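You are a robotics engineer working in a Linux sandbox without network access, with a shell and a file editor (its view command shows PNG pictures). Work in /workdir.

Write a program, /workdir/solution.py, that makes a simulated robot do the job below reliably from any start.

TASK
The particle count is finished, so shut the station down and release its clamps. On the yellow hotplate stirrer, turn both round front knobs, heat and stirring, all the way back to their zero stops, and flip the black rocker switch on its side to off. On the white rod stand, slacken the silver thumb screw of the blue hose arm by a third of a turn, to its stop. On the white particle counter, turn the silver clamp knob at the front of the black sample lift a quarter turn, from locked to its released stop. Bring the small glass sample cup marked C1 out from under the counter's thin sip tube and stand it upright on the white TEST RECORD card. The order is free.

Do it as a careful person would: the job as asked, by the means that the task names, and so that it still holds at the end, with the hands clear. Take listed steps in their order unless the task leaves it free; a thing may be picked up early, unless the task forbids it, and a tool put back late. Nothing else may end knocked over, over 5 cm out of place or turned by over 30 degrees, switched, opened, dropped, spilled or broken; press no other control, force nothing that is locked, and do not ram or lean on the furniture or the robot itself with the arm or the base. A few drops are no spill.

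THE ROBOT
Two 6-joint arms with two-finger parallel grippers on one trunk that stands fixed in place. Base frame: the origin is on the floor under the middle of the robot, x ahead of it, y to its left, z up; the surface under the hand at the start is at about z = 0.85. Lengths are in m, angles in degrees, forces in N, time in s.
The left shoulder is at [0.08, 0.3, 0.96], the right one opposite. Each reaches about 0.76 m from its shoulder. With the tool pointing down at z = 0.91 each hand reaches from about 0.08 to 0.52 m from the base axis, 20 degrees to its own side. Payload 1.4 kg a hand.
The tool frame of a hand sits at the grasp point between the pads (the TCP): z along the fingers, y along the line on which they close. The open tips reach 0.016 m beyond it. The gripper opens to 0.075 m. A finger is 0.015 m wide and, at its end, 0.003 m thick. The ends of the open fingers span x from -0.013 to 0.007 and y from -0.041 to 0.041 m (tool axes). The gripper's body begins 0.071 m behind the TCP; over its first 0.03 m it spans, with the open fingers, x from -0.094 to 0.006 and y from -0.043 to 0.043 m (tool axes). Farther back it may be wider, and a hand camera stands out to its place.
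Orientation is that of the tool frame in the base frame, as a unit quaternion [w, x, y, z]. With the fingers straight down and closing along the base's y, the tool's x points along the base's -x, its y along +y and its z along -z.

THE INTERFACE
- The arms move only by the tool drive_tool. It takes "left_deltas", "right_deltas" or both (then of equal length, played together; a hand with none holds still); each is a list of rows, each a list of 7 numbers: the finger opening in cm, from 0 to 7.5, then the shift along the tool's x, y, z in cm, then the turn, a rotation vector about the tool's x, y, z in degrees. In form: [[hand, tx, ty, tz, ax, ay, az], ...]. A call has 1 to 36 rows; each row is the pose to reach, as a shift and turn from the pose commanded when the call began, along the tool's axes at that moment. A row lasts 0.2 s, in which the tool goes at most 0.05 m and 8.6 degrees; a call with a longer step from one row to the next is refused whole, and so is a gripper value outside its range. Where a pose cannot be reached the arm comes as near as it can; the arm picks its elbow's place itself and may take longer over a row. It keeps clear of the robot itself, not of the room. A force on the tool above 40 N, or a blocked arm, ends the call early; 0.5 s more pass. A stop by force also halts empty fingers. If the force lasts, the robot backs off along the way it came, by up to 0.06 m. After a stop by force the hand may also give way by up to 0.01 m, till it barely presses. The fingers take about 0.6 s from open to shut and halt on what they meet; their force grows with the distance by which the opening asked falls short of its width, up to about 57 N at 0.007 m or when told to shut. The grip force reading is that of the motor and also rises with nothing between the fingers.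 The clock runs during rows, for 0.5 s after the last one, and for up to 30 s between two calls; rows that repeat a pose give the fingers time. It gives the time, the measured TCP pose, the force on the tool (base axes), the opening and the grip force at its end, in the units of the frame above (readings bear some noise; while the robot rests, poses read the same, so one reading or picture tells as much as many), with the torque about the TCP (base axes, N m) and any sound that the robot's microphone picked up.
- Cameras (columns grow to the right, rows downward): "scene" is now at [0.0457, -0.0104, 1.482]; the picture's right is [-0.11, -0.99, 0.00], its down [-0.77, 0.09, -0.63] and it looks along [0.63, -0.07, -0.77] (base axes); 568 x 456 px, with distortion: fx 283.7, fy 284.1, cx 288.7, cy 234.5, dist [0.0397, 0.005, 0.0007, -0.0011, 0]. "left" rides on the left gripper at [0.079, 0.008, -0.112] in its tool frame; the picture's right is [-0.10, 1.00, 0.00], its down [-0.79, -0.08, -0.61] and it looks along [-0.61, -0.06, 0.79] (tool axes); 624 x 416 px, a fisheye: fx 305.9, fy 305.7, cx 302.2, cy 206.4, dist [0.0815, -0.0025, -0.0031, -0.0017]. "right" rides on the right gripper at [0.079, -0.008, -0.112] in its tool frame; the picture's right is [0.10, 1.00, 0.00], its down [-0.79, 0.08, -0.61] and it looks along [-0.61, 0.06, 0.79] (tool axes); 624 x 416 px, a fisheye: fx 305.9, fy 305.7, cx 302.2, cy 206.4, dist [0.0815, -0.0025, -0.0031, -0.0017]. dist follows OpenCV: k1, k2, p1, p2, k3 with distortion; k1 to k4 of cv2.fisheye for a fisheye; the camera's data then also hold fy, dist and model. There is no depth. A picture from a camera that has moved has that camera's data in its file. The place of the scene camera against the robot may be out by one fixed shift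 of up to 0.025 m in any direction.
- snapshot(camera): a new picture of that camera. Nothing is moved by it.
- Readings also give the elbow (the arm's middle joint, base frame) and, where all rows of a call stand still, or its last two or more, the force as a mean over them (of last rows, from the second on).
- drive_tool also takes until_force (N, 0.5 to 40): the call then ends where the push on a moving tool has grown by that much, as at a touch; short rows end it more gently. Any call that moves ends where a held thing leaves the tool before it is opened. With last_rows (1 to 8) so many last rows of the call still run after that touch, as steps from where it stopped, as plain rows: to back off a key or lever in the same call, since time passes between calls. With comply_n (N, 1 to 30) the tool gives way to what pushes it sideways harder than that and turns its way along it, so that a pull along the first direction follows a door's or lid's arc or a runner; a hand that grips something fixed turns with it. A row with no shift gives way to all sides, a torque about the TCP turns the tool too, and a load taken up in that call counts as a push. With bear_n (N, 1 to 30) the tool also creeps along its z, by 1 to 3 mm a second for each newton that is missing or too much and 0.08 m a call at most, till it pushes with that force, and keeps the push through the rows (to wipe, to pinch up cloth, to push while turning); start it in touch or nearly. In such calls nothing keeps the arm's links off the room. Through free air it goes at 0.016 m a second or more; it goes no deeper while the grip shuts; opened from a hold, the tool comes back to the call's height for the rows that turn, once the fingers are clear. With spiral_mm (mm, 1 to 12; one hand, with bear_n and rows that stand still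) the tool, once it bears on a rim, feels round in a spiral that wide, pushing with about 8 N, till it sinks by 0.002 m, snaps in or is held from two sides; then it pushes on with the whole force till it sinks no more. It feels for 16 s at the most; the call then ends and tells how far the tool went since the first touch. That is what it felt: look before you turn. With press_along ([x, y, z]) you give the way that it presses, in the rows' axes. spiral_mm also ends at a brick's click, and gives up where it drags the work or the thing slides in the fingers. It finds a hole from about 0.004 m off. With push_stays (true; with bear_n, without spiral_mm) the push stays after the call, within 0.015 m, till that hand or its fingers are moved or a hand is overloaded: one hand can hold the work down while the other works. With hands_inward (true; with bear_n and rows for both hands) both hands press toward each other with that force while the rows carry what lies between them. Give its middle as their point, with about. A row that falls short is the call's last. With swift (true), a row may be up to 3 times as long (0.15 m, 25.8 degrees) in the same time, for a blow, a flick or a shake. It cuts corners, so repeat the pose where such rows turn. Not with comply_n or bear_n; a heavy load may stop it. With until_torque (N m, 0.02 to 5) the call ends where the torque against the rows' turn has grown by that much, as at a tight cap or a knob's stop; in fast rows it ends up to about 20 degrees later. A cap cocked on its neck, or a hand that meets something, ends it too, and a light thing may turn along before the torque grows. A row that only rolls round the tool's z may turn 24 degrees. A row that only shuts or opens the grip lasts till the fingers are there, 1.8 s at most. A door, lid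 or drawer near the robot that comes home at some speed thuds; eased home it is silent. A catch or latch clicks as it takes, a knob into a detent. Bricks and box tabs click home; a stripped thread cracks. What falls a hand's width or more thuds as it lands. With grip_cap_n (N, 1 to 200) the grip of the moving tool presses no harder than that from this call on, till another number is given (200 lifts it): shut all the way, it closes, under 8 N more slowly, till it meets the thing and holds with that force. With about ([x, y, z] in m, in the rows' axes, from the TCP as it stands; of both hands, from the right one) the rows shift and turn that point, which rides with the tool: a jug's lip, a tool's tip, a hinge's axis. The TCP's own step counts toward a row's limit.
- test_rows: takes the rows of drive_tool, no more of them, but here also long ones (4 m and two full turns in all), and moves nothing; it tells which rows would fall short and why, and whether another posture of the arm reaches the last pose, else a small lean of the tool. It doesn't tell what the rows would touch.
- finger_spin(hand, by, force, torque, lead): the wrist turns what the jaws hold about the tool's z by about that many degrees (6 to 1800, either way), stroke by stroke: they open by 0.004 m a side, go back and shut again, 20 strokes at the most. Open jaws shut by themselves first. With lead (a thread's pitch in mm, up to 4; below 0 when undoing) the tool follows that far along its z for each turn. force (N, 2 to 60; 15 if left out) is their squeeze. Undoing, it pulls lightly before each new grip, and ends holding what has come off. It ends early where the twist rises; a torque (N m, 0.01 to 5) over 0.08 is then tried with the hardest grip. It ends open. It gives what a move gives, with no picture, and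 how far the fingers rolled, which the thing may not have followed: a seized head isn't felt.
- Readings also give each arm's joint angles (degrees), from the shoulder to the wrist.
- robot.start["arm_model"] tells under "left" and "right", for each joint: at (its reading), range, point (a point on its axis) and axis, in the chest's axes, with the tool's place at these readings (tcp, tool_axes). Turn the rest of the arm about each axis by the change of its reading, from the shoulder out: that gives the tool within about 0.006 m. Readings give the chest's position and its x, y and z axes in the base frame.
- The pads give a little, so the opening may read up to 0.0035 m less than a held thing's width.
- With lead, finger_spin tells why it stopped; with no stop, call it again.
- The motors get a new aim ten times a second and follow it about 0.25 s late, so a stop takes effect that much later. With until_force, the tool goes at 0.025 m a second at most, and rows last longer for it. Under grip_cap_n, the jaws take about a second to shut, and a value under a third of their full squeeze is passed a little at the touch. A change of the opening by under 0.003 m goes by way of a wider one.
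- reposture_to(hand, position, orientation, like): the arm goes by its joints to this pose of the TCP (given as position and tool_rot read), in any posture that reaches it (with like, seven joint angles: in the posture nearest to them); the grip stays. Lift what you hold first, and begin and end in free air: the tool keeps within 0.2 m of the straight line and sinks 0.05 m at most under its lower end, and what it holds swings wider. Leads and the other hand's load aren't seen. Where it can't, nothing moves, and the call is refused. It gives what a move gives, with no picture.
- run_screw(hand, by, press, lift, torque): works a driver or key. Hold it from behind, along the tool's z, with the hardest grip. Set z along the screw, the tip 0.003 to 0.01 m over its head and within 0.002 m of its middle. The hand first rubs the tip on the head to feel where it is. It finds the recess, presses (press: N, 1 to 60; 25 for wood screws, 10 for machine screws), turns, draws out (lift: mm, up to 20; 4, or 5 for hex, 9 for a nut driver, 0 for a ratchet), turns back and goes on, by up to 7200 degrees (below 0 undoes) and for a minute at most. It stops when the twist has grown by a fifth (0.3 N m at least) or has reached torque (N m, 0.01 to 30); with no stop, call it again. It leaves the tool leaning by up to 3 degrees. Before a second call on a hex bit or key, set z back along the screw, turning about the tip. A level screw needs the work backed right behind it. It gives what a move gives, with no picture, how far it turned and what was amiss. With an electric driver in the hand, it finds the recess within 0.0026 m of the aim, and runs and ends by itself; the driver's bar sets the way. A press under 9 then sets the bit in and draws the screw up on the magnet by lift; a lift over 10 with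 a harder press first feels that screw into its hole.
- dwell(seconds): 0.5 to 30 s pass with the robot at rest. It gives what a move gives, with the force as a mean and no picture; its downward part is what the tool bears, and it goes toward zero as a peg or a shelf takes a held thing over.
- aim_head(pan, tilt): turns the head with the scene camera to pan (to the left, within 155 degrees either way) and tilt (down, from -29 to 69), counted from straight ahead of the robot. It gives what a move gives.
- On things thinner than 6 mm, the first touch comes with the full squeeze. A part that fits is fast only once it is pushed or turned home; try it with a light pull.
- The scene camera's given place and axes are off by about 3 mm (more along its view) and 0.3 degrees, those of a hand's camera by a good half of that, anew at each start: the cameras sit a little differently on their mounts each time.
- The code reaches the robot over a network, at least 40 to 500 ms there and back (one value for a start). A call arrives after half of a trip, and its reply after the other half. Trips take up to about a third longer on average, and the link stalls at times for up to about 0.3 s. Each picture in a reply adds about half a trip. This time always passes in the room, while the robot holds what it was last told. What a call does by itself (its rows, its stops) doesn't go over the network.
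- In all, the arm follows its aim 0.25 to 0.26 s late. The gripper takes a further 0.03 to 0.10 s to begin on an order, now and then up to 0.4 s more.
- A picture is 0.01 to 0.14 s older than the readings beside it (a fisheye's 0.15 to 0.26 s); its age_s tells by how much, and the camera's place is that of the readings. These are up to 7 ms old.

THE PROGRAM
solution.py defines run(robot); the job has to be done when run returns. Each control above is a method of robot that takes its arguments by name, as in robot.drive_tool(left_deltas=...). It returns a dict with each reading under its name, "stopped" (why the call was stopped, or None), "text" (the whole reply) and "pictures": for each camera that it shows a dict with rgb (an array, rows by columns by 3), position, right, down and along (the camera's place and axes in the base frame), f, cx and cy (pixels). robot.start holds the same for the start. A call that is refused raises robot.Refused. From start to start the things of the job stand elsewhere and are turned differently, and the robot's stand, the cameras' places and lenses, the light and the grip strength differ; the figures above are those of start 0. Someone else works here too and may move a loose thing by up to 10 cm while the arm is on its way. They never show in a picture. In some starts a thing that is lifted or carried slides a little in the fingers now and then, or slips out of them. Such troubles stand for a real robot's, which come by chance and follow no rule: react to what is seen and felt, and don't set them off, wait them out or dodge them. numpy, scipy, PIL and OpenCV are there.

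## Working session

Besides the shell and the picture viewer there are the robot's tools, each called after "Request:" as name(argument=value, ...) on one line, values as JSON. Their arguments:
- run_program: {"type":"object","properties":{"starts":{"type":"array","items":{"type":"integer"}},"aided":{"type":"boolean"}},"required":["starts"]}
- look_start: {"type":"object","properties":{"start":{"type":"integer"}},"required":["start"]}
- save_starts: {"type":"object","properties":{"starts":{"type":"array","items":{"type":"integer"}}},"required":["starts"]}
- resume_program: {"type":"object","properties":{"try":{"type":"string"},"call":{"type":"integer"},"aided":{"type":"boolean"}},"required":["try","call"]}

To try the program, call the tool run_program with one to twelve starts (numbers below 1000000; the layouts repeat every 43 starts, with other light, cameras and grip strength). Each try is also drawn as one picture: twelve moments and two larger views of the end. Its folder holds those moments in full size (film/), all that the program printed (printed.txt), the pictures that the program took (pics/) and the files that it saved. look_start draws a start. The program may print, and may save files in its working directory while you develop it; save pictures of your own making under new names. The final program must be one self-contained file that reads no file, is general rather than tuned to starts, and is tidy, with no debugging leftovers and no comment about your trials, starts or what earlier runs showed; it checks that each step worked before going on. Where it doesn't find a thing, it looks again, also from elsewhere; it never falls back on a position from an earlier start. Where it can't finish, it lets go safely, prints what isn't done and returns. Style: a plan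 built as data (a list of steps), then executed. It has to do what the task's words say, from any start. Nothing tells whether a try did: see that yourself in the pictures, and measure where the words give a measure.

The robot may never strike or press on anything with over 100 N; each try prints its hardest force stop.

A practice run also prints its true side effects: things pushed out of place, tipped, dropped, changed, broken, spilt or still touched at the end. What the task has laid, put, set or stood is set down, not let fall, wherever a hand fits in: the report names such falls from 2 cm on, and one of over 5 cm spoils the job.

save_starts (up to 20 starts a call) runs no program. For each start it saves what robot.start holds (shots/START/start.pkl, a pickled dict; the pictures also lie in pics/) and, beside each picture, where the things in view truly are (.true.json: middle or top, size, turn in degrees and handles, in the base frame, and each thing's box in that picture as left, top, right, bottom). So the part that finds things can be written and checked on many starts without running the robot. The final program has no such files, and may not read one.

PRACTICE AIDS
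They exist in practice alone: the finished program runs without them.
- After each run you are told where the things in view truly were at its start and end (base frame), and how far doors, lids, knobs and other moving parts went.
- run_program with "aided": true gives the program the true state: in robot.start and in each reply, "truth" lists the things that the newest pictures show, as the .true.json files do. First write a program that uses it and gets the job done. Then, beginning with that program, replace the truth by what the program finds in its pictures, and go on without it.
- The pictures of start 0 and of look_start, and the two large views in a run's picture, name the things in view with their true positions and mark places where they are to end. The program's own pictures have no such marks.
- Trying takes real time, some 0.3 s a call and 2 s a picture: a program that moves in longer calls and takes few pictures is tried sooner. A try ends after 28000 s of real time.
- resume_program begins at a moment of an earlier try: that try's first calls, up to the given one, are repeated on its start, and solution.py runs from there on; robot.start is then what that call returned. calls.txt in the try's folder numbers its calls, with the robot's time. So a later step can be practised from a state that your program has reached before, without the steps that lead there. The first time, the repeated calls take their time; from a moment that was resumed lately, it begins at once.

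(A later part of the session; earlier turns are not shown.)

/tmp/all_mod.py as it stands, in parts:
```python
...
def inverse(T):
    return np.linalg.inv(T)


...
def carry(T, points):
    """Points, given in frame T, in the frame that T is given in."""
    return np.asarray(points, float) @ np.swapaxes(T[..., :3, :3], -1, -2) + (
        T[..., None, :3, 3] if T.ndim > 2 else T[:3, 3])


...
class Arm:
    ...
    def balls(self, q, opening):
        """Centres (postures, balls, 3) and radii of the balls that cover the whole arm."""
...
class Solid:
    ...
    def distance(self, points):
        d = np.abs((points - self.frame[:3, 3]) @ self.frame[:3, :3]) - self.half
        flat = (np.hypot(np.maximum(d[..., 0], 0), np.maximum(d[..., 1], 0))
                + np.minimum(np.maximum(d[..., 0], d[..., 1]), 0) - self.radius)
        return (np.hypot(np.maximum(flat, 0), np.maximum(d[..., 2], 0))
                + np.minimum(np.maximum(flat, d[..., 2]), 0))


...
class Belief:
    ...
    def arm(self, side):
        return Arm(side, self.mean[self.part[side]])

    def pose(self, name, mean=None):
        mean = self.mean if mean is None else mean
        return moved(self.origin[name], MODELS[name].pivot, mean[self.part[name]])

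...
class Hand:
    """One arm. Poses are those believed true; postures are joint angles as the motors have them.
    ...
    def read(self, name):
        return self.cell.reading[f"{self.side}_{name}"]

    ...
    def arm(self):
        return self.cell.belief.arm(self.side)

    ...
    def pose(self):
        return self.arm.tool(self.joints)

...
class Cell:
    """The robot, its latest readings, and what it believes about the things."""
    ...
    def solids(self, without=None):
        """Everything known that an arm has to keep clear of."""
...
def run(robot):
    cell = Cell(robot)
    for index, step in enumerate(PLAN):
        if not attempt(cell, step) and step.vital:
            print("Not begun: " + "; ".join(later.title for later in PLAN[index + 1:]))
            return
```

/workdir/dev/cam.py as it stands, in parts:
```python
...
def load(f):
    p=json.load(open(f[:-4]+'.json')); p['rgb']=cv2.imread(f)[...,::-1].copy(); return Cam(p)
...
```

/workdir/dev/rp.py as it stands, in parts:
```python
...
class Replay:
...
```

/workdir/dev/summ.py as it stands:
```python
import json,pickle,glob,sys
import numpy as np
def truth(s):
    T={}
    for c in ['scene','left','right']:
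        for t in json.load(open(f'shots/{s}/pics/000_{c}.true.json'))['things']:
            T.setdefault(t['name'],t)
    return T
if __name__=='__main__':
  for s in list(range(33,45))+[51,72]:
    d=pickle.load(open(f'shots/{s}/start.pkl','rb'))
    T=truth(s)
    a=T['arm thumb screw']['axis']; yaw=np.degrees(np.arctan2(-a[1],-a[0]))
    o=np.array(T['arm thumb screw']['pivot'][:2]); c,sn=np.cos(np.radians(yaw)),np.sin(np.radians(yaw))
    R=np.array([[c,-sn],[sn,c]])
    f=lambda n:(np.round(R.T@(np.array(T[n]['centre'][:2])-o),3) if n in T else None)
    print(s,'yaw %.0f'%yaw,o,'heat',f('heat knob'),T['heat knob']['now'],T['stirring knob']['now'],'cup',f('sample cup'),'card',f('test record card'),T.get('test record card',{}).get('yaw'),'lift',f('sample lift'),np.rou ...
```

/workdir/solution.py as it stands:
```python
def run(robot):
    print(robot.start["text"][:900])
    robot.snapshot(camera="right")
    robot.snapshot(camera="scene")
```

View /workdir/view/b.png

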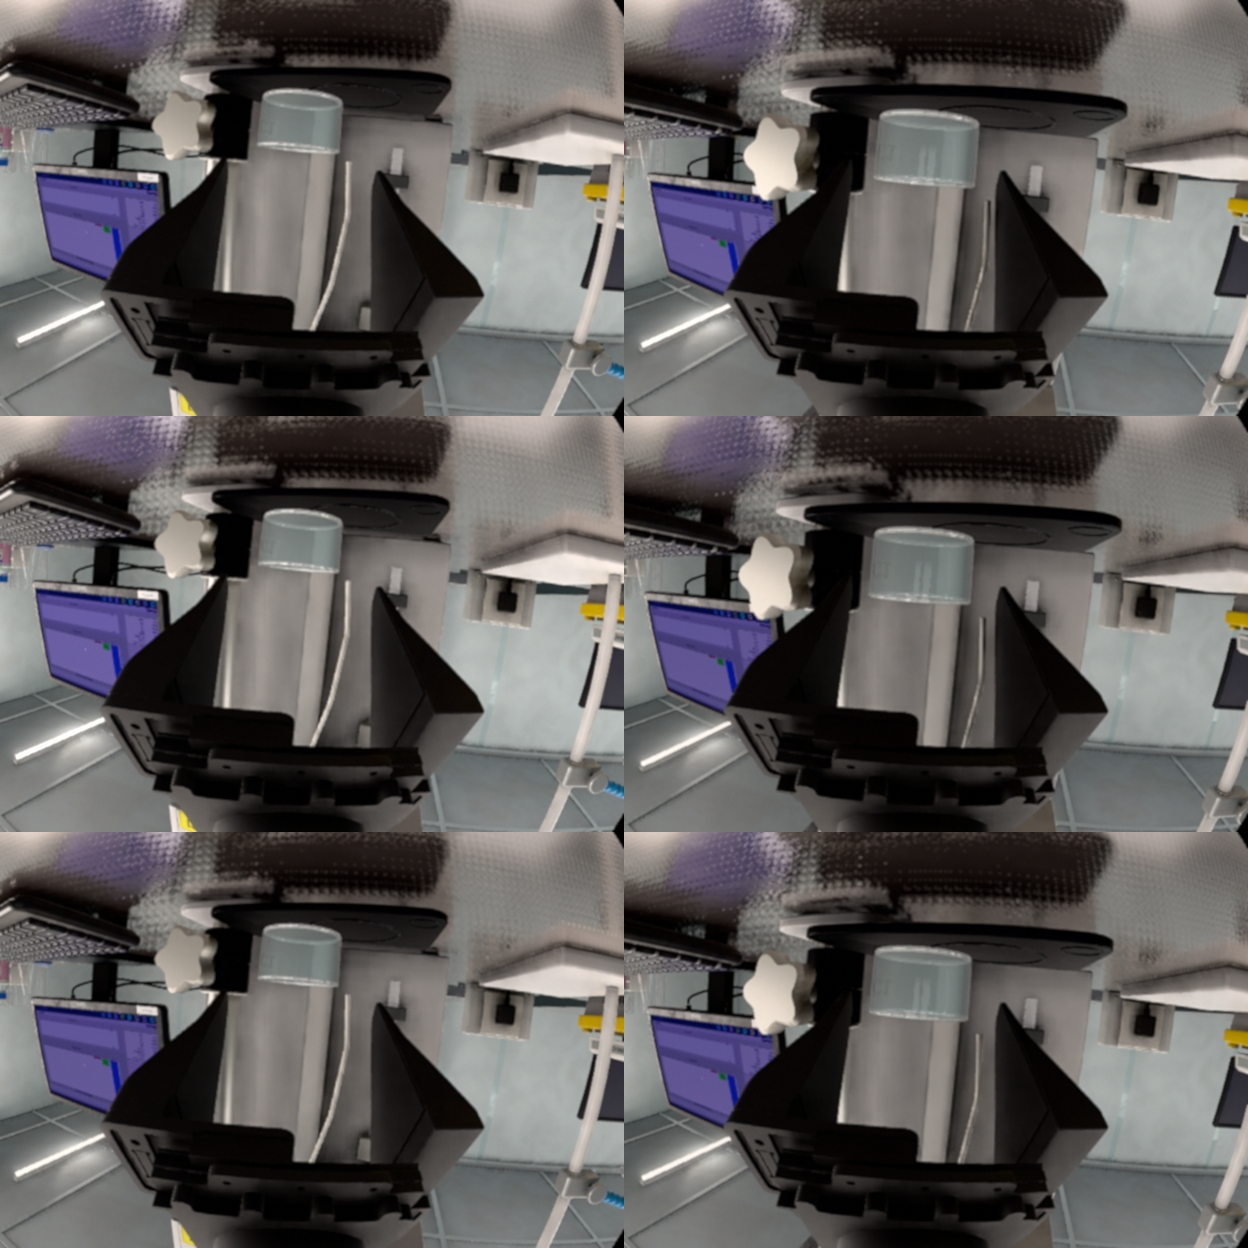

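```bash
cd /workdir && ls runs/046_start5012/pics; cat runs/046_start5012/printed.txt | tail -5; python - <<'E'
from PIL import Image
import glob
r=sorted(glob.glob('/workdir/runs/046_start5012/pics/*right.png'))[-1]
s=sorted(glob.glob('/workdir/runs/046_start5012/pics/*scene.png'))[-1]
a=Image.open(r).rotate(180).resize((1248,832),Image.LANCZOS); a.save('/workdir/view/b.png')
E
cat src/c_things.py src/b_arm.py
```

```text
178_right.json
178_right.png
179_scene.json
179_scene.png
chest position: [0.0001, 0.0001, 0.9602]
chest axes: [[1.0, 0.0, 0.0], [0.0, 1.0, 0.0], [0.0, 0.0, 1.0]]
head pan, tilt: [13.1, 45.7]
stops so far: 2, the hardest at 40 N
stopped in row 3 (right hand): the force on th
# ---------------------------------------------------------------- the things
# Each thing has a frame on the bench, with x from its front to its back. The
# hotplate's lies between its knobs, the stand's under its thumb screw (and it
# sinks with the hose arm), the counter's under the column of the sample lift.

PANEL = shift(0, 0, 0.043) @ turn(Y, -27.3)
# The rocker switch is a black slab: its middle and half size, its rear end, and the way that
# it faces once it is off.
ROCKER, ROCKER_HALF = np.array([0.128, 0.106, 0.052]), np.array([0.009, 0.002, 0.0045])
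SWITCH_BUTTON, ROCKER_FACING = ROCKER + 0.0075 * X, turn(Z, -13)[:3, 1]
CUP_RADIUS, CUP_HEIGHT = 0.0285, 0.036
CARD_HALF, CARD_THICKNESS = np.array([0.0635, 0.038]), 0.002
PLATFORM = box("platform", (-0.033, 0.021), (0.030, 0.140), (0, 0.024), 0.015)
PLATFORM_Z = 0.024
SCREW_Z, HOSE_ARM_DROP = 0.302, 0.068


@dataclass
class Dial:
    """A round control. Its frame lies where it is gripped, with z along its axis, inward."""
    name: str
    device: str
    frame: np.ndarray
    width: float
    travel: float
    squeeze: float
    leans: tuple


KNOB_LEANS = (0, -10, 10, -20, 20, -30, -38)
HEAT_KNOB = Dial("heat knob", "hotplate", PANEL @ shift(0, 0.042, 0.012) @ turn(Y, 180),
                 width=0.0345, travel=270, squeeze=20, leans=KNOB_LEANS)
STIR_KNOB = Dial("stirring knob", "hotplate", PANEL @ shift(0, -0.042, 0.012) @ turn(Y, 180),
                 width=0.0345, travel=270, squeeze=20, leans=KNOB_LEANS)
THUMB_SCREW = Dial("thumb screw", "stand", shift(-0.015, 0, SCREW_Z) @ aim(0),
                   width=0.0247, travel=120, squeeze=28, leans=KNOB_LEANS)
CLAMP_KNOB = Dial("clamp knob", "counter", shift(-0.044, 0, 0.052) @ aim(0),
                  width=0.04, travel=90, squeeze=20, leans=(22, 26, 30, 34, 38, 44))

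BENCH = box("bench", (-2, 2), (-2, 2), (0, BENCH_Z))
TRUNK = box("trunk", (-0.1, 0.06), (-0.1, 0.1), (0, 1.6), 0.04)
STAND_FOOT = box("foot", (-0.0375, 0.2075), (-0.115, 0.035), (0, 0.024))
SOLIDS = {
    "hotplate": [
        box("panel", (-0.032, 0.07), (-0.102, 0.102), (-0.02, 0), frame=PANEL),
        box("housing", (0.055, 0.33), (-0.102, 0.102), (0, 0.068)),
        box("plate", (0.1, 0.3), (-0.093, 0.093), (0, 0.1)),
        post("beaker", 0.174, 0.009, (0.1, 0.26), 0.058),
        post("heat knob", 0, 0.042, (0, 0.018), 0.0172, PANEL),
        post("stirring knob", 0, -0.042, (0, 0.018), 0.0172, PANEL)],
    "stand": [
        post("rod", 0.011, -0.02, (0, 0.8), 0.007),
        box("boss", (0, 0.024), (-0.033, 0.015), (0.291, 0.319)),
        box("hose", (0.006, 0.03), (0.015, 0.16), (0.295, 0.35)),
        post("thumb screw", 0, 0, (-0.004, 0.004), 0.0124, THUMB_SCREW.frame)],
    "counter": [
        PLATFORM,
        post("column", 0.007, 0, (0, 0.3), 0.0186),
        box("head", (-0.015, 0.385), (-0.039, 0.196), (0.282, 0.445)),
        box("body", (0.1, 0.385), (-0.039, 0.196), (0, 0.3)),
        box("body", (0.04, 0.2), (-0.039, 0.086), (0, 0.3)),
        post("tube", -0.007, 0.1, (0.067, 0.13), 0.002),
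        box("tube", (-0.005, 0.002), (0.075, 0.099), (0.13, 0.2), 0.002),
        box("tube", (-0.003, 0.005), (0.056, 0.08), (0.2, 0.3), 0.002),
        box("keyboard", (-0.15, 0.04), (-0.57, -0.104), (0, 0.037)),
        box("monitor", (0.08, 0.3), (-0.75, -0.19), (0, 0.45)),
        post("clamp knob", 0, 0, (-0.007, 0.007), 0.0205, CLAMP_KNOB.frame)],
    "cup": [post("cup", 0, 0, (0, CUP_HEIGHT), CUP_RADIUS)],
    "card": [],
}


@dataclass
class Sight:
    """How to look at a thing: the fingers aim at `point` from `back` away, pitched down so far."""
    point: tuple
    pitch: float
    back: float


SIGHTS = {
    "hotplate": Sight((0.01, 0, 0.05), pitch=66, back=0.115),
    "stand": Sight((-0.015, 0.02, SCREW_Z), pitch=12, back=0.12),
    "counter": Sight((-0.035, 0.04, 0.05), pitch=45, back=0.11),
    "cup": Sight((0, 0, 0.03), pitch=52, back=0.12),
    "card": Sight((0, 0, 0), pitch=80, back=0.11),
}


# ---------------------------------------------------------------- arm model

UPPER_ARM, FOREARM, WRIST_LINK, FOREARM_BEND = 0.264, 0.2522, 0.074, 13.76
WRIST_TO_TCP = np.array([0.044, 0.0, 0.1657])
ARM_BASE = {"left": np.array([0.06, 0.3, 0.96]), "right": np.array([0.06, -0.3, 0.96])}
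SHOULDER_OFFSET = 0.02
JOINT_LOW = np.array([-120.0, -60.0, 20.0, -85.0, -84.0, -115.0])
JOINT_HIGH = np.array([120.0, 110.0, 168.0, 85.0, 84.0, 115.0])
FULL_OPENING = 0.075
TIP_Z = 0.015
AMPLE_GAP = 0.07
# Sections of a finger in the tool frame: z, least x, greatest x, thickness.
FINGER = [(0.014, -0.007, 0.007, 0.0036), (0.007, -0.012, 0.007, 0.0045),
          (0.0, -0.017, 0.007, 0.0056), (-0.008, -0.023, 0.008, 0.007),
          (-0.017, -0.029, 0.009, 0.009), (-0.028, -0.038, 0.01, 0.0125),
          (-0.042, -0.052, 0.012, 0.017), (-0.057, -0.09, 0.016, 0.021)]


class Arm:
    """The geometry of one arm.

    `errors` tells how the real arm differs from what its motors report: shift and
    tilt of its base, an offset for each joint, and shift and tilt of the hand.
    """

    def __init__(self, side, errors=np.zeros(18)):
        self.base = shift(ARM_BASE[side] + errors[:3]) @ turn(errors[3:6])
        self.offsets = np.array(errors[6:12])
        self.tip = shift(WRIST_TO_TCP + errors[12:15]) @ turn(errors[15:])

    def frames(self, q):
        """Frames of the upper arm's end, the forearm, the wrist and the tool for joint angles q."""
        q = np.asarray(q, float) + self.offsets
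        shoulder = self.base @ turn(Z, q[..., 0]) @ shift(SHOULDER_OFFSET, 0, 0)
        elbow = shoulder @ turn(Y, q[..., 1]) @ shift(0, 0, UPPER_ARM)
        forearm = elbow @ turn(Y, q[..., 2] - FOREARM_BEND)
        wrist = forearm @ shift(0, 0, FOREARM) @ turn(Y, q[..., 3] + FOREARM_BEND) @ shift(0, 0, WRIST_LINK)
        return elbow, forearm, wrist, wrist @ turn(X, q[..., 4]) @ turn(Z, q[..., 5]) @ self.tip

    def tool(self, q):
        return self.frames(q)[-1]

    def joints(self, T):
        """Elbow-up joint angles for tool poses; a pose out of reach gets a straight elbow."""
        T = inverse(self.base) @ np.asarray(T) @ inverse(self.tip)
        wrist = T[..., :3, 3]
        yaw = np.degrees(np.arctan2(wrist[..., 1], wrist[..., 0]))
        local = turn(Z, -yaw) @ T
        sway = np.degrees(np.arcsin(np.clip(-local[..., 1, 2], -1, 1)))
        pitch = wrap(np.degrees(np.arctan2(local[..., 0, 2], local[..., 2, 2])) - 120) + 120
        roll = np.degrees(np.arctan2(local[..., 1, 0], local[..., 1, 1]))
        out = (np.hypot(wrist[..., 0], wrist[..., 1]) - SHOULDER_OFFSET
               - WRIST_LINK * np.sin(np.radians(pitch)))
        up = wrist[..., 2] - WRIST_LINK * np.cos(np.radians(pitch))
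        cosine = (out ** 2 + up ** 2 - UPPER_ARM ** 2 - FOREARM ** 2) / (2 * UPPER_ARM * FOREARM)
        bend = np.arccos(np.clip(cosine, -1, 1))
        shoulder = np.degrees(np.arctan2(out, up) - np.arctan2(
            FOREARM * np.sin(bend), UPPER_ARM + FOREARM * np.cos(bend)))
        elbow = np.degrees(bend) + FOREARM_BEND
        return np.stack([yaw, shoulder, elbow, pitch - shoulder - elbow, sway, roll], -1) - self.offsets

    def balls(self, q, opening):
        """Centres (postures, balls, 3) and radii of the balls that cover the whole arm."""
        elbow, forearm, wrist, tool = self.frames(np.reshape(q, (-1, 6)))
        hand = hand_balls(opening)
        centres = [carry(tool, hand[:, :3]), carry(wrist, [(-0.055, 0, 0), (-0.04, 0, -0.055)]),
                   carry(forearm, [(-0.05 * np.sin(np.pi * min(t * 1.6, 1 - t / 2)), 0, t * FOREARM)
                                   for t in np.linspace(0, 1, 6)]),
                   carry(elbow, [(0, 0, -t * UPPER_ARM) for t in (0.25, 0.5, 0.75)])]
        return np.concatenate(centres, 1), np.r_[hand[:, 3], 0.047, 0.05, np.full(9, 0.055)]

    def clearance(self, q, opening, solids):
        """For each posture, the gap between the arm and the nearest solid, up to AMPLE_GAP."""
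        centres, radii = self.balls(q, opening)
        middles = (centres.max(0) + centres.min(0)) / 2
        spreads = np.linalg.norm(centres - middles, axis=-1).max(0) + radii
        gaps = np.full(len(centres), AMPLE_GAP)
        for solid in solids:
            near = solid.distance(middles) - spreads < AMPLE_GAP
            if near.any():
                gaps = np.minimum(gaps, (solid.distance(centres[:, near]) - radii[near]).min(-1))
        return gaps


def joint_room(q):
    """Degrees to the nearest joint limit; below zero where the pose is out of range."""
    return np.minimum(q - JOINT_LOW, JOINT_HIGH - q).min(-1)


def hand_balls(opening):
    """Balls (x, y, z, radius) that fill the hand, in the tool frame."""
    balls = [(x, sign * (opening / 2 + thickness / 2), z, thickness / 2)
             for z, back, front, thickness in FINGER for sign in (-1, 1)
             for x in np.linspace(back + thickness / 2, front - thickness / 2, 3)]
    balls += [(x, y, -0.08, 0.015) for x in (-0.081, -0.044, -0.007) for y in (-0.03, 0, 0.03)]
    balls += [(-0.044, 0, z, 0.036) for z in (-0.11, -0.14, -0.17)]
    balls += [(-0.082, 0, -0.11, 0.018), (0.01, 0, -0.12, 0.012), (0.045, 0, -0.12, 0.012),
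              (0.087, 0, -0.122, 0.021)]
    return np.array(balls)


@dataclass
class Solid:
    """A box about the origin of its frame, widened in x and y by a radius."""
    name: str
    frame: np.ndarray
    half: np.ndarray
    radius: float = 0.0

    def placed(self, T):
        return Solid(self.name, T @ self.frame, self.half, self.radius)

    def distance(self, points):
        d = np.abs((points - self.frame[:3, 3]) @ self.frame[:3, :3]) - self.half
        flat = (np.hypot(np.maximum(d[..., 0], 0), np.maximum(d[..., 1], 0))
                + np.minimum(np.maximum(d[..., 0], d[..., 1]), 0) - self.radius)
        return (np.hypot(np.maximum(flat, 0), np.maximum(d[..., 2], 0))
                + np.minimum(np.maximum(flat, d[..., 2]), 0))


def box(name, xs, ys, zs, radius=0.0, frame=np.eye(4)):
    low, high = np.array([xs, ys, zs], float).T
    return Solid(name, frame @ shift((low + high) / 2), (high - low) / 2, radius)


def post(name, x, y, zs, radius, frame=np.eye(4)):
    return box(name, (x, x), (y, y), zs, radius, frame)
```

View /workdir/view/b.png

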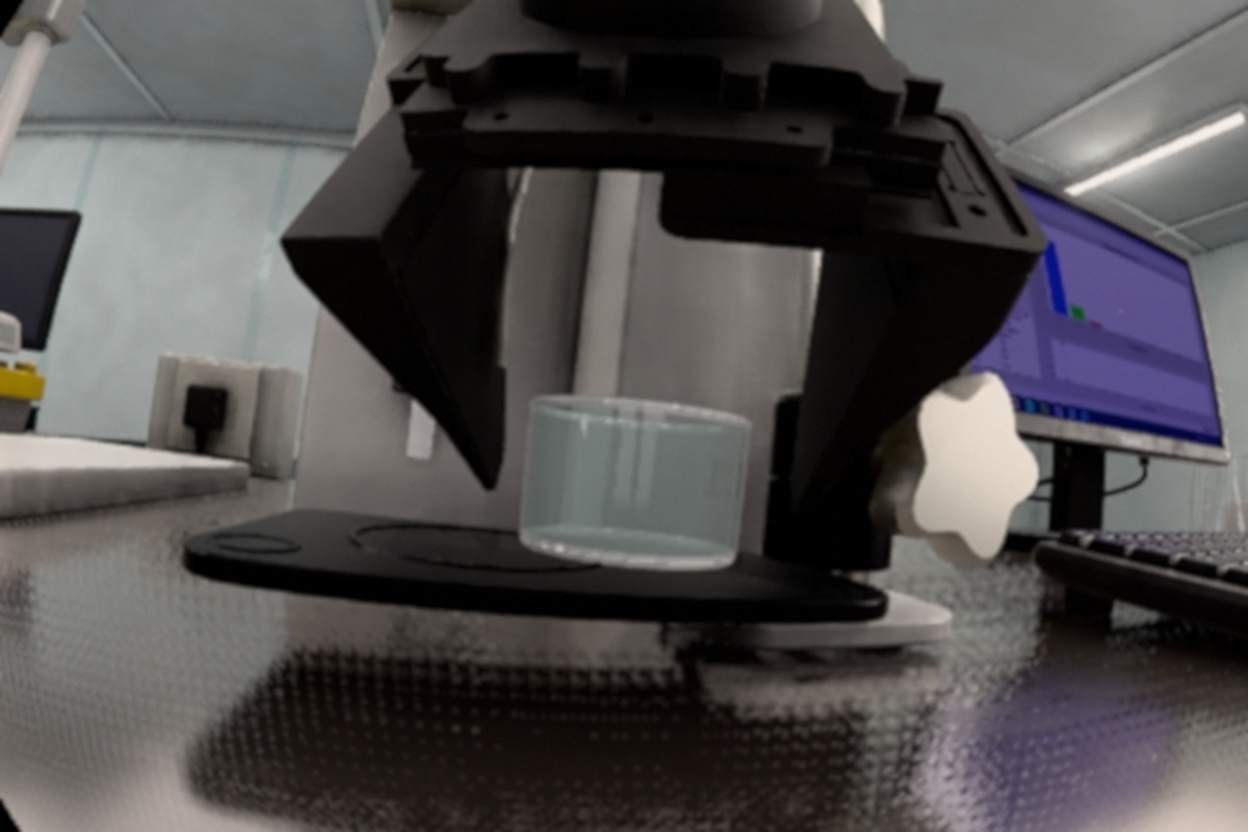

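```bash
cd /workdir && cp dev/clean_043.py solution.py && cat > dev/tr.py <<'E'
import pickle,sys,numpy as np
sys.path.insert(0,'dev')
import importlib.util
sp=importlib.util.spec_from_file_location('S','dev/clean_043.py'); S=importlib.util.module_from_spec(sp); sys.modules['S']=S; sp.loader.exec_module(S)
from scipy.spatial.transform import Rotation
np.set_printoptions(suppress=True,precision=1,linewidth=200)
L=pickle.load(open(sys.argv[1]+'/log.pkl','rb')); a,b=int(sys.argv[2]),int(sys.argv[3])
C=None
for e in L:
    if e['kind']=='fit':
        if e['name']=='counter' and e['ok'] and e['n']<=b: C=e['pose']; 
        continue
    if a<=e['n']<=b and e['kind']=='drive_tool':
        side='right' if 'right_deltas' in e['kw'] else 'left'
        o=e['out']; r=np.array(e['kw'][side+'_deltas'])[-1]
        print(e['n'],e['where'][-22:],'cmd',r[1:4]*10,'pos',1000*np.array(o[side+'_position']),'F',o[side+'_wrist_force'],'T',o[side+'_ft_torque'],'op',o[side+'_opening'])
E
python dev/tr.py runs/045_start5012 128 146; ls runs | sed 's/_.*//' | uniq -c | tail -30 | tr '\n' ' '; ls runs/*/log.pkl | wc -l; grep -h "trimmed x" runs/0[34]*/printed.txt | awk '{print $2}' | sort | uniq -c
```

```text
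128 cup>reach>settle>glide cmd [ 1.7  0.2 53.8] pos [ 560.5 -172.4  918.7] F [-4.5, -1.1, 0.8] T [0.0, 0.05, -0.06] op 0.0745
131 cup>reach>settle>glide cmd [ 1.2  0.6 10.3] pos [ 569.9 -175.3  914.9] F [-4.5, -1.4, -0.7] T [0.02, -0.01, -0.01] op 0.0745
132 cup>reach>settle>glide cmd [ 2.5  0.2 20.8] pos [ 584.9 -178.7  904.6] F [-7.7, -0.9, 1.4] T [-0.01, -0.67, 0.14] op 0.0746
133 _cup>reach>settle>trim cmd [-0.9 -1.2  1.5] pos [ 584.5 -178.9  904.3] F [-15.0, -3.4, 0.8] T [0.02, -1.18, 0.38] op 0.0745
134 _cup>reach>settle>trim cmd [-1.3 -0.9  1.5] pos [ 584.6 -179.1  904.3] F [-13.7, -2.2, 1.2] T [0.1, -1.28, 0.38] op 0.0746
135 _cup>reach>settle>trim cmd [-1.2 -0.8  1.4] pos [ 584.3 -179.5  904.2] F [-15.7, -1.9, 2.1] T [0.06, -1.43, 0.45] op 0.0746
136 _cup>reach>settle>trim cmd [-1.4 -0.4  1.4] pos [ 584.2 -179.8  904.1] F [-16.9, -2.7, 1.7] T [0.1, -1.68, 0.55] op 0.0745
137 _cup>reach>settle>trim cmd [-1.4 -0.2  1.3] pos [ 584.2 -180.   904.1] F [-21.0, -3.0, 1.9] T [0.16, -1.92, 0.64] op 0.0743
138 e_cup>haul_cup>squeeze cmd [ 0. -0.  0.] pos [ 586.3 -174.9  904.7] F [-13.4, 1.5, 2.0] T [-0.23, -1.02, 0.2] op 0.0555
139 carry_cup>settle>glide cmd [-11.9   0.2  -5.5] pos [ 586.3 -175.   905.4] F [-11.9, 1.0, -2.4] T [-0.23, -1.7, 0.3] op 0.0555
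140 carry_cup>settle>glide cmd [ 24.4  23.  -41.6] pos [ 563.  -148.4  906.4] F [3.9, 1.9, -1.4] T [0.01, 0.0, 0.07] op 0.0555
141 >carry_cup>settle>trim cmd [ 5.1  5.9 -7.2] pos [ 556.4 -140.8  906.1] F [4.1, 1.5, -1.2] T [-0.02, 0.11, 0.03] op 0.0555
142 >carry_cup>settle>trim cmd [ 1.6  1.1 -2. ] pos [ 554.3 -140.   906. ] F [4.6, 1.7, -1.6] T [0.02, -0.06, -0.03] op 0.0555
143 r_until_it_rests>glide cmd [11.7 -1.4  4.1] pos [ 554.3 -139.8  905.4] F [1.9, 0.2, 2.6] T [-0.05, 0.11, 0.02] op 0.0555
144 >haul_cup>let_go>relax cmd [-10.5   0.3  -2. ] pos [ 554.5 -140.1  906. ] F [0.3, 0.3, -1.0] T [0.05, -0.09, 0.01] op 0.0555
145 ve_cup>haul_cup>let_go cmd [0. 0. 0.] pos [ 554.2 -140.   905.6] F [2.5, 0.9, -0.5] T [-0.03, 0.01, 0.01] op 0.0749
146 ve_cup>haul_cup>let_go cmd [ -2.3  -0.8 -72.9] pos [ 494.1 -119.3  938.8] F [6.5, 3.0, -1.5] T [0.07, 0.0, 0.06] op 0.0749
      1 017       4 018       4 019       1 020       1 021       6 022       1 023       1 024       1 025       1 026       1 027       8 028       8 029       8 030      12 031       6 032       8 033       2 034       6 035      12 036       3 037       3 038       8 039      10 040      10 041       7 042      12 043      12 044       1 045       1 046 129
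    261 x1
    125 x2
     81 x3
     34 x4
     20 x5
     11 x6
      8 x7
      2 x8
```

```bash
cd /workdir && cat src/d3_belief.py && cat dev/rp.py && cat src/d2_models.py | sed -n 1,129p
```

```text
# ---------------------------------------------------------------- what is believed about robot and things

# Standard deviations (m, degrees). The last six of an arm or of the head are play, which
# changes from picture to picture.
ARM_SPREAD = np.r_[0.008, 0.005, 0.004, [0.4] * 3, 0.5, 0.8, 0.8, 3, 2, 3, [0.0013] * 3, [0.45] * 3]
HEAD_SPREAD = np.r_[[0.012] * 3, [0.4] * 3, [0.002] * 3, [0.15] * 3]
LEAST_SUPPORT = 22


def standing(across, yaw, height=0.001):
    """Standard deviations of the pose of a thing that stands upright."""
    return np.array([across, across, height, 0.15, 0.15, yaw])


class Belief:
    """A Kalman filter over the errors of the arms and of the head, and the poses of the things."""

    def __init__(self):
        self.spreads = {"left": ARM_SPREAD, "right": ARM_SPREAD, "scene": HEAD_SPREAD,
                        **{name: standing(0.012, 3) for name in MODELS}}
        ends = np.cumsum([len(spread) for spread in self.spreads.values()])
        self.part = {name: np.arange(end - len(spread), end)
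                     for (name, spread), end in zip(self.spreads.items(), ends)}
        self.mean = np.zeros(ends[-1])
        self.covariance = np.diag(np.concatenate(list(self.spreads.values())) ** 2)
        self.origin = {}
        self.posture = {}
        self.star_turned = 0.0

    def arm(self, side):
        return Arm(side, self.mean[self.part[side]])

    def pose(self, name, mean=None):
        mean = self.mean if mean is None else mean
        return moved(self.origin[name], MODELS[name].pivot, mean[self.part[name]])

    def camera(self, picture, mean):
        errors = mean[self.part[picture.camera]]
        if picture.camera in SIDES:
            return Arm(picture.camera, errors).tool(picture.joints) @ picture.mount
        return moved(picture.reported, 0 * X, errors[:6] + errors[6:])

    def blur(self, indices, spread, keep=1.0):
        self.mean[indices] *= keep
        self.covariance[indices] *= keep
        self.covariance[:, indices] *= keep
        self.covariance[indices, indices] += np.square(spread)

    def put(self, name, pose, spread):
        """Start afresh with a thing, from a guess at its pose."""
        self.origin[name] = pose
        self.blur(self.part[name], spread, keep=0.0)

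    def lower(self, name, distance, spread):
        """A thing has sunk by about this much."""
        self.origin[name] = shift(0, 0, -distance) @ self.origin[name]
        self.blur(self.part[name][2:3], spread)

    def take_in(self, picture):
        """Allow for the play that has changed since this camera's last picture."""
        keep = 0.0
        if picture.camera in SIDES:
            before = self.posture.get(picture.camera, picture.joints)
            keep = 0.75 * np.exp(-np.linalg.norm(picture.joints - before) / 25)
            self.posture[picture.camera] = picture.joints
        self.blur(self.part[picture.camera][-6:],
                  self.spreads[picture.camera][-6:] * np.sqrt(1 - keep ** 2), keep)
        picture.frame = self.camera(picture, self.mean)

    def apparent_step(self, picture, name, mean):
        """How far from its expected pose a thing would seem to be if `mean` were true, and
        how that changes with the state."""
        pivot, expected = MODELS[name].pivot, self.pose(name)

        def step(state):
            T = picture.frame @ inverse(self.camera(picture, state)) @ self.pose(name, state)
            return np.r_[carry(T, pivot) - carry(expected, pivot), rotvec(T @ inverse(expected))]

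        here, slopes = step(mean), np.zeros((6, len(mean)))
        for k in np.r_[self.part[picture.camera], self.part[name]]:
            slopes[:, k] = (step(mean + 1e-5 * np.eye(len(mean))[k]) - here) / 1e-5
        return here, slopes

    def fit(self, picture, name, guesses=None):
        """Fit a thing within what is unknown about it; None where it is not made out."""
        model = MODELS[name]
        edges, share = (model.near, model.near_share) if picture.fisheye else (model.far, model.far_share)
        if name == "counter":
            edges = np.r_[edges, star_edges(self.star_turned)]
        slopes = self.apparent_step(picture, name, self.mean)[1]
        fit = fit_edges(picture, edges, model.pivot, self.pose(name) if guesses is None else guesses,
                        slopes @ self.covariance @ slopes.T)
        return fit if fit.share > share and fit.support > LEAST_SUPPORT else None

    def update(self, picture, name, fit):
        mean = self.mean
        for _ in range(3):
            step, slopes = self.apparent_step(picture, name, mean)
            expected = slopes @ self.covariance @ slopes.T
            gain = self.covariance @ slopes.T @ inverse(expected)
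            mean = self.mean + gain @ (fit.step - step + slopes @ (mean - self.mean))
        self.covariance -= gain @ (expected - fit.covariance) @ gain.T
        self.covariance = (self.covariance + self.covariance.T) / 2
        self.mean = mean
        picture.frame = self.camera(picture, mean)

    def observe(self, picture, name, doubt=0.0):
        """Learn from a thing in a picture, if it is made out there. `doubt` widens the search."""
        before = self.covariance.copy()
        for part in (picture.camera, name):
            self.blur(self.part[part], doubt * self.spreads[part])
        fit = self.fit(picture, name)
        if fit:
            self.update(picture, name, fit)
        else:
            self.covariance = before
        return fit

    def search(self, picture, name, guesses, spread):
        """As observe(), for a thing that may be anywhere near any of the guesses."""
        before = self.mean.copy(), self.covariance.copy(), dict(self.origin)
        self.put(name, guesses[len(guesses) // 2], spread)
        fit = self.fit(picture, name, guesses)
        if fit:
            self.put(name, moved(fit.guess, MODELS[name].pivot, fit.step * [1, 1, 0, 0, 0, 1]), 2 * spread)
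            fit = self.observe(picture, name)
        if not fit:
            self.mean, self.covariance, self.origin = before
        return fit


from pt import *
import json,glob,cv2
class End(BaseException): pass
class Replay:
    class Refused(Exception): pass
    def __init__(s,run,start):
        s.start=pickle.load(open(f'shots/{start}/start.pkl','rb')); s.L=[e for e in pickle.load(open(run+'/log.pkl','rb')) if e['kind']!='fit']
        s.pics=[f for f in sorted(glob.glob(run+'/pics/*.png')) if not f.split('/')[-1].startswith('000')]
    def __getattr__(s,k):
        def g(**kw):
            if not s.L or s.L[0]['kind']!=k: raise End
            out=dict(s.L.pop(0)['out'])
            if k=='snapshot':
                f=s.pics.pop(0); p=json.load(open(f[:-4]+'.json')); p['rgb']=cv2.imread(f)[...,::-1].copy(); out['pictures']={kw['camera']:p}
            return out
        return g
if __name__=='__main__':
    c=Cell(Replay('runs/041_start44',44)); survey(c); c.inspect('hotplate',hands=[c.hands[1]])
    H=c.pose('hotplate'); print(H[:3,3],heading(H),c.belief.mean[c.belief.part['right']])
    arm=c.hands[1].arm
    for pitch,yaw in ((12.5,-17.5),(12.5,-15),(12.5,-12.5),(15,-12.5)):
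        T=aim(pitch,yaw,-100)@shift(-0.007,0,-TIP_Z); spot=H@shift(SWITCH_BUTTON); low=spot@shift(-0.012*Z)
        for n,S in dict(low=low,eased=low@turn(Z,8),so=spot@shift(SWITCH_STANDOFF),sw=swing(arm,H,PRESS_GAP)@spot).items():
            q=arm.joints(S@T); print(pitch,yaw,n,np.round(q),sorted((round(1000*float(arm.clearance(q,0,[s])[0]),1),s.name) for s in c.solids())[:2])
# ---------------------------------------------------------------- edge models of the things

DISPLAY = (0.0284, 0.0492), (0.0299, 0.0849)
KNOB_TOP = 0.0165


def mm(*corners):
    return np.array(corners) / 1000


def mirrored(edges):
    """The same edges on the other side of y = 0."""
    edges = edges.copy()
    edges["point"] *= [1, -1, 1]
    edges["along"] *= [-1, 1, -1]
    edges["facing"] *= [1, -1, 1]
    return edges


def hotplate_edges():
    yellow = dict(channel=WARMTH, sign=1, step=0.008)
    marks = dict(channel=WARMTH, sign=-1, facing=[Z], frame=PANEL)
    knob = dict(facing=[Z], frame=PANEL @ shift(0, 0.042, 0), weight=0.6)
    side = np.r_[
        edge(mm((62, 97, -3), (-28, 97, -3)), facing=[Z, -Y], radius=0.0044, frame=PANEL, **yellow),
        edge(mm((325, 100.5, 41), (88, 100.5, 41), (62.5, 100.5, 47.7)), facing=[Y], **yellow),
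        edge(mm((20, 100.5, 35.4), (-15, 100.5, 22.3)), facing=[Y], **yellow),
        edge(mm((110, 90.5, 64), (300, 90.5, 64)), facing=[Z, Y], weight=0.6, **yellow),
        edge(rectangle(*DISPLAY), **marks),
        edge(ring(0.0152, KNOB_TOP), **knob),
        edge(ring(0.0175, 0.001), **knob)]
    switch = shift(0.127, 0.105, 0.0515) @ turn(X, -90)
    return np.r_[
        side, mirrored(side),
        edge(mm((-29, 95, -5.7), (-29, -95, -5.7)), facing=[Z], radius=0.0044, frame=PANEL, **yellow),
        edge(mm((103, -85, 64), (103, 85, 64)), facing=[Z], **yellow),
        edge(rectangle((0.0245, 0.0362), (-0.0192, 0.0192)), **marks),
        edge(rectangle((-0.0107, 0.0107), (-0.0052, 0.0052)), WARMTH, -1, [Z], step=0.002, frame=switch)]


def stand_edges(rod_sign=0):
    screw = shift(0, 0, SCREW_Z) @ turn(Y, -90)
    hose = mm((13, 20, 316), (15.8, 55, 327), (21.8, 92, 340.4), (23.7, 106, 342.3), (26, 122, 339.7))
    return np.r_[
        rod(mm((10.6, -20, 215), (10.6, -20, 284)), 0.0072, sign=rod_sign),
        rod(mm((10.6, -20, 326), (10.6, -20, 410)), 0.0072, sign=rod_sign),
        edge(ring(0.0117, 0.019), step=0.002, frame=screw),
        edge(rectangle((-0.008, 0.0155), (-0.032, 0.0136), -0.001), step=0.003, frame=screw),
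        rod(hose, 0.0058, WARMTH, -1, step=0.004),
        rod(mm((26.3, 137.1, 332.1), (25.6, 141.9, 326.2)), 0.0072, WARMTH, 1, step=0.002),
        rod(mm((25, 145.9, 321.2), (24, 153.1, 312.3)), 0.0041, WARMTH, 1, step=0.002)]


def stand_outline():
    """The stand as the head camera makes it out."""
    return np.r_[
        stand_edges(rod_sign=1)[::2],
        rod(mm((10.6, -20, 40), (10.6, -20, 215)), 0.0072, sign=1, step=0.012),
        rod(mm((10.6, -20, 410), (10.6, -20, 600)), 0.0072, sign=1, step=0.012),
        edge(rectangle((-0.0375, 0.2075), (-0.115, 0.035), 0.024), step=0.015)]


def star_edges(turned):
    """The five lobes of the clamp knob, after it has been turned so far anticlockwise."""
    lobes = 0.0172 + 0.0027 * np.cos(5 * np.radians(np.linspace(0, 360, 121)))
    face = shift(-0.0516, 0, 0.052) @ turn(Y, -90) @ turn(Z, turned - 90)
    return edge(ring(lobes), step=0.002, frame=face)


def counter_edges():
    back = ring(0.0128, 0.0235, 0, 90) + (0.0216, 0.1407, 0)
    front = ring(0.0128, 0.0196, 90, 180) + (-0.0366, 0.1407, 0)
    return np.r_[
        edge([(0.0344, 0.03, 0.0235), *back, (-0.0366, 0.1535, 0.0235)], sign=-1, facing=[Z]),
        edge([*front, (-0.0494, 0.03, 0.0196)], sign=-1, facing=[-X]),
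        rod(mm((7.2, 0.4, 36), (7.2, 0.4, 68)), 0.0186, sign=-1, step=0.004),
        edge(ring(0.0179, 0.0704, 250, 110) + (0.0072, 0.0004, 0), sign=-1, facing=[-X], step=0.003),
        rod(mm((5.8, 0.4, 78), (5.8, 0.4, 270)), 0.0131, step=0.01),
        rod(mm((-7.3, 99, 69), (-7.5, 101.9, 115)), 0.0013, sign=1, step=0.006),
        edge(mm((-15.7, 190, 282.4), (-15.7, -35, 282.4)), sign=1, step=0.012),
        edge(mm((-15.7, -40.4, 285), (-15.7, -40.4, 440)), step=0.012),
        edge(rectangle((0.2828, 0.3058), (-0.0282, 0.0207)), WARMTH, 1,
             frame=shift(-0.0157, 0, 0) @ turn(Y, -90))]


def counter_outline():
    """The counter as the head camera makes it out."""
    return np.r_[
        counter_edges(),
        edge(rectangle((-0.0157, 0.325), (-0.0404, 0.196), 0.445), step=0.018),
        edge(mm((-15.7, 196, 285), (-15.7, 196, 440)), step=0.012)]


def cup_edges():
    return np.r_[rod(ring(0.0272, 0.0355), 0.0011, sign=1),
                 rod(ring(0.0263, 0.0021), 0.0015, sign=1, weight=0.7),
                 rod(mm((0, 0, 4), (0, 0, 33)), 0.0284, step=0.003)]


def card_edges():
    border = edge(rectangle(*np.outer(CARD_HALF, (-1, 1)), CARD_THICKNESS), sign=1, step=0.007)
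    lines = [rod(mm((-55, y, 2), (55, y, 2)), 0.0003, sign=-1, step=0.012)
             for y in (8.7, 0.4, -7.9, -16.2, -24.5)]
    letters = [rod(mm((x, 17, 2), (x, 25.5, 2)), 0.0011, sign=-1, step=0.003)
               for x in (-45.3, -39.3, -18.5, -9, 1, 31.3, 41.3)]
    title = rod(mm((-48, 21.1, 2), (48, 21.1, 2)), 0.0045, sign=-1, step=0.006)
    return np.concatenate([border, *lines, *letters, title])


@dataclass
class Model:
    """The point about which a thing is fitted; its edges, and the least share of them that
    counts as seeing it, for a hand camera (near) and for the head camera (far)."""
    pivot: tuple
    near: np.ndarray
    near_share: float
    far: np.ndarray = None
    far_share: float = None


MODELS = {
    "hotplate": Model((0.02, 0, 0.05), hotplate_edges(), 0.22, hotplate_edges(), 0.33),
    "stand": Model((-0.015, 0, SCREW_Z), stand_edges(), 0.3, stand_outline(), 0.45),
    "counter": Model((-0.044, 0, 0.052), counter_edges(), 0.3, counter_outline(), 0.38),
    "cup": Model((0, 0, 0.02), cup_edges(), 0.35, cup_edges(), 0.6),
    "card": Model((0, 0, 0), card_edges(), 0.3),
}
```

```bash
cd /workdir && cat dev/pt.py; ls shots | wc -l; ls shots | grep -x -e 5012 -e 24; python - <<'E'
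import pickle
L=pickle.load(open('runs/045_start5012/log.pkl','rb'))
print([ (e['n'],e['kind']) for e in L[:8]]); print(L[0]['out'].keys())
E
```

```text
import sys,os,time,pickle,types
sys.path.insert(0,'/workdir/dev')
open('/tmp/all_mod.py','w').write(''.join(open('/workdir/src/'+f).read() for f in sorted(os.listdir('/workdir/src')) if f.endswith('.py'))); sys.path.insert(0,'/tmp')
import all_mod
from all_mod import *
from summ import truth
np.set_printoptions(precision=3,suppress=True,linewidth=190)
def places(s):
    T=truth(s); a=T['arm thumb screw']['axis']; yaw=np.degrees(np.arctan2(-a[1],-a[0])); St=on_bench(*T['arm thumb screw']['pivot'][:2],yaw)
    P={'stand':St,'hotplate':St@shift(-0.117,0.157,0)@turn(Z,2.7),'counter':St@shift(-0.085,-0.386,0)}
    if 'sample cup' in T: c=T['sample cup']['centre']; P['cup']=shift(c[0],c[1],0.874)@turn(Z,yaw)
    if 'test record card' in T: c=T['test record card']; P['card']=on_bench(*c['centre'][:2],c['yaw'])
    return P
def cell(s):
    r=types.SimpleNamespace(start=pickle.load(open(f'/workdir/shots/{s}/start.pkl','rb')))
    c=Cell(r)
    for n,T in places(s).items(): c.belief.put(n,T,standing(0.001,0.1))
    return c
def stations():
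    out={}
    for s in range(43): out.setdefault(tuple(np.round(places(s)['stand'][:2,3],3)),[]).append(s)
    return out
if __name__=='__main__':
    for k,v in sorted(stations().items()): print(np.array(k),v)
    R=np.array([carry(inverse(P['counter']),P['card'][:3,3]) for P in map(places,range(43)) if 'card' in P]); print(len(R),R.min(0),R.max(0)); print(R[np.argsort(R[:,1])][:,:2].T)
47
24
[(1, 'drive_tool'), (2, 'drive_tool'), (3, 'drive_tool'), (4, 'drive_tool'), (5, 'dwell'), (6, 'snapshot'), (6, 'fit'), (6, 'fit')]
dict_keys(['stopped', 'text', 'time', 'left_position', 'left_tool_rot', 'left_wrist_force', 'left_ft_torque', 'left_opening', 'left_grasp_force', 'left_joint angles', 'left_elbow', 'right_position', 'right_tool_rot', 'right_wrist_force', 'right_ft_torque', 'right_opening', 'right_grasp_force', 'right_joint angles', 'right_elbow', "left joints allow a turn about the tool's z of", 'chest position', 'chest axes', 'head pan, tilt', 'truth'])
```

Request:
save_starts(starts=[5012])

```text
shots/5012: start.pkl, pics/000_scene.true.json, pics/000_right.true.json, pics/000_left.true.json
```

```bash
cd /workdir && cat > dev/c1.py <<'E'
from rp import *
import all_mod as A
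r=Replay('runs/045_start5012',5012)
C={}
ci=Cell.__init__
def init(s,rb): ci(s,rb); C['c']=s
Cell.__init__=init
t0=Hand.command
def cmd(s,*a,**k):
    t0(s,*a,**k); c=s.cell
    n=242-len(r.L)
    if s.side=='right' and 128<=n<=141:
        K=c.pose('counter'); Ki=inverse(K); T=Ki@s.pose
        F=K[:3,:3].T@np.array(s.read('wrist_force')); M=K[:3,:3].T@np.array(s.read('ft_torque'))
        p=T[:3,3]+np.cross(F,M)/(F@F)
        print(n,'tcp',1000*T[:3,3],'F',F,'line thru',1000*p,' in tool',1000*carry(inverse(T),p), 'Ft',T[:3,:3].T@F)
        ce,ra=s.arm.balls(s.joints,s.read('opening'))
        out=[]
        for so in c.solids(without='cup'):
            d=so.distance(ce[0])-ra; k=np.argmin(d); out.append((round(1000*d[k],1),so.name,np.round(1000*carry(inverse(s.pose),ce[0,k]))))
        print('    ',sorted(out,key=lambda x:x[0])[:4])
        if n==137: pickle.dump((K,s.pose,c.pose('cup')),open('/tmp/k.pkl','wb'))
        if n==141: raise End
Hand.command=cmd
try: run(r)
except End: pass
E
cd /workdir && python dev/c1.py
```

```text
128 tcp [-26.846  66.796  62.78 ] F [-4.497 -1.114  0.795] line thru [-25.621  54.58   52.603]  in tool [  6.925 -11.232   8.955] Ft [ 0.997 -2.473 -3.872]
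     [(np.float64(-1.7), 'tube', array([-14.,  40.,   0.])), (np.float64(5.6), 'clamp knob', array([  5., -39.,   7.])), (np.float64(15.5), 'bench', array([  87.,    0., -122.])), (np.float64(16.3), 'tube', array([-79.,  48., -57.]))]
131 tcp [-17.489  63.977  58.899] F [-4.495 -1.413 -0.704] line thru [-17.176  61.379  62.116]  in tool [-3.382 -2.363 -0.415] Ft [ 2.296 -2.733 -3.156]
     [(np.float64(-1.5), 'tube', array([-20.,  41.,  -8.])), (np.float64(4.7), 'clamp knob', array([  4., -41.,  -8.])), (np.float64(8.0), 'tube', array([-79.,  48., -57.])), (np.float64(11.0), 'bench', array([  87.,   -0., -122.]))]
132 tcp [-2.572 60.665 48.524] F [-7.699 -0.922  1.392] line thru [ 10.377  77.867 131.517]  in tool [-77.535  20.531 -30.305] Ft [ 1.855 -3.236 -6.939]
     [(np.float64(-0.7), 'tube', array([-43.,  46., -42.])), (np.float64(-0.6), 'tube', array([-79.,  48., -57.])), (np.float64(-0.1), 'column', array([ -5., -39.,  14.])), (np.float64(1.2), 'clamp knob', array([  4., -44., -28.]))]
133 tcp [-2.992 60.445 48.249] F [-14.991  -3.444   0.785] line thru [ -4.607  84.556 123.15 ]  in tool [-63.062  22.431 -41.4  ] Ft [  5.145  -7.952 -12.145]
     [(np.float64(-0.9), 'tube', array([-44.,  46., -42.])), (np.float64(-0.8), 'tube', array([-79.,  48., -57.])), (np.float64(-0.0), 'column', array([ -5., -39.,  14.])), (np.float64(1.2), 'clamp knob', array([  4., -43., -28.]))]
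134 tcp [-2.888 60.244 48.253] F [-13.695  -2.24    1.186] line thru [  0.547  87.733 139.791]  in tool [-79.669  27.063 -45.464] Ft [  4.41   -6.418 -11.547]
     [(np.float64(-0.9), 'tube', array([-44.,  46., -42.])), (np.float64(-0.8), 'tube', array([-79.,  48., -57.])), (np.float64(-0.3), 'column', array([ -5., -39.,  14.])), (np.float64(1.1), 'clamp knob', array([  4., -44., -28.]))]
135 tcp [-3.184 59.84  48.161] F [-15.697  -1.945   2.084] line thru [  5.082  88.139 136.824]  in tool [-79.008  29.286 -40.377] Ft [  4.485  -6.806 -13.714]
     [(np.float64(-1.3), 'tube', array([-43.,  46., -42.])), (np.float64(-1.1), 'tube', array([-79.,  48., -57.])), (np.float64(-0.5), 'column', array([ -5., -39.,  14.])), (np.float64(0.8), 'clamp knob', array([  4., -44., -28.]))]
136 tcp [-3.299 59.535 48.073] F [-16.894  -2.749   1.683] line thru [  1.143  91.569 144.97 ]  in tool [-84.242  31.309 -48.559] Ft [  5.296  -7.94  -14.307]
     [(np.float64(-1.5), 'tube', array([-43.,  46., -42.])), (np.float64(-1.3), 'tube', array([-79.,  48., -57.])), (np.float64(-0.7), 'column', array([ -5., -39.,  14.])), (np.float64(0.5), 'clamp knob', array([  4., -44., -28.]))]
137 tcp [-3.294 59.333 48.077] F [-20.993  -3.061   1.879] line thru [  0.335  89.663 138.019]  in tool [-77.948  29.312 -45.69 ] Ft [  6.825  -9.551 -17.771]
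     [(np.float64(-1.7), 'tube', array([-44.,  46., -42.])), (np.float64(-1.4), 'tube', array([-80.,  48., -57.])), (np.float64(-0.8), 'column', array([ -5., -39.,  14.])), (np.float64(0.5), 'clamp knob', array([  4., -43., -28.]))]
138 tcp [-1.21  64.426 48.633] F [-13.406   1.461   1.986] line thru [ 11.271  76.428 124.059]  in tool [-71.329  14.65  -26.199] Ft [  4.128  -2.648 -12.719]
     [(np.float64(-5.6), 'tube', array([-43.,  36., -42.])), (np.float64(-5.2), 'tube', array([-79.,  38., -57.])), (np.float64(2.4), 'bench', array([  87.,    0., -122.])), (np.float64(11.5), 'column', array([ -5., -30.,  14.]))]
139 tcp [-1.207 64.33  49.333] F [-11.9     0.965  -2.412] line thru [-26.907  92.069 187.199]  in tool [-108.941   17.74   -90.851] Ft [ 7.36  -2.637 -9.34 ]
     [(np.float64(-5.7), 'tube', array([-44.,  36., -42.])), (np.float64(-5.3), 'tube', array([-80.,  38., -57.])), (np.float64(3.1), 'bench', array([  87.,    0., -122.])), (np.float64(11.4), 'column', array([ -5., -30.,  14.]))]
140 tcp [-24.498  90.487  50.489] F [ 3.896  1.911 -1.396] line thru [-18.056  76.694  49.584]  in tool [ -3.728 -11.001   9.881] Ft [-0.085  3.061  3.376]
     [(np.float64(2.4), 'bench', array([  87.,   -0., -122.])), (np.float64(13.2), 'tube', array([-14.,  31.,  -0.])), (np.float64(13.9), 'platform', array([ 5., 30., 14.])), (np.float64(28.1), 'tube', array([-80.,  38., -57.]))]
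141 tcp [-31.148  97.972  50.215] F [ 4.097  1.512 -1.196] line thru [-22.524  93.173  73.688]  in tool [-25.333  -2.066  -1.549] Ft [-0.441  2.699  3.609]
     [(np.float64(2.6), 'bench', array([  87.,    0., -122.])), (np.float64(13.5), 'platform', array([ 5., 30., 14.])), (np.float64(22.3), 'tube', array([-14.,  31.,   0.])), (np.float64(38.3), 'tube', array([-79.,  38., -57.]))]
```

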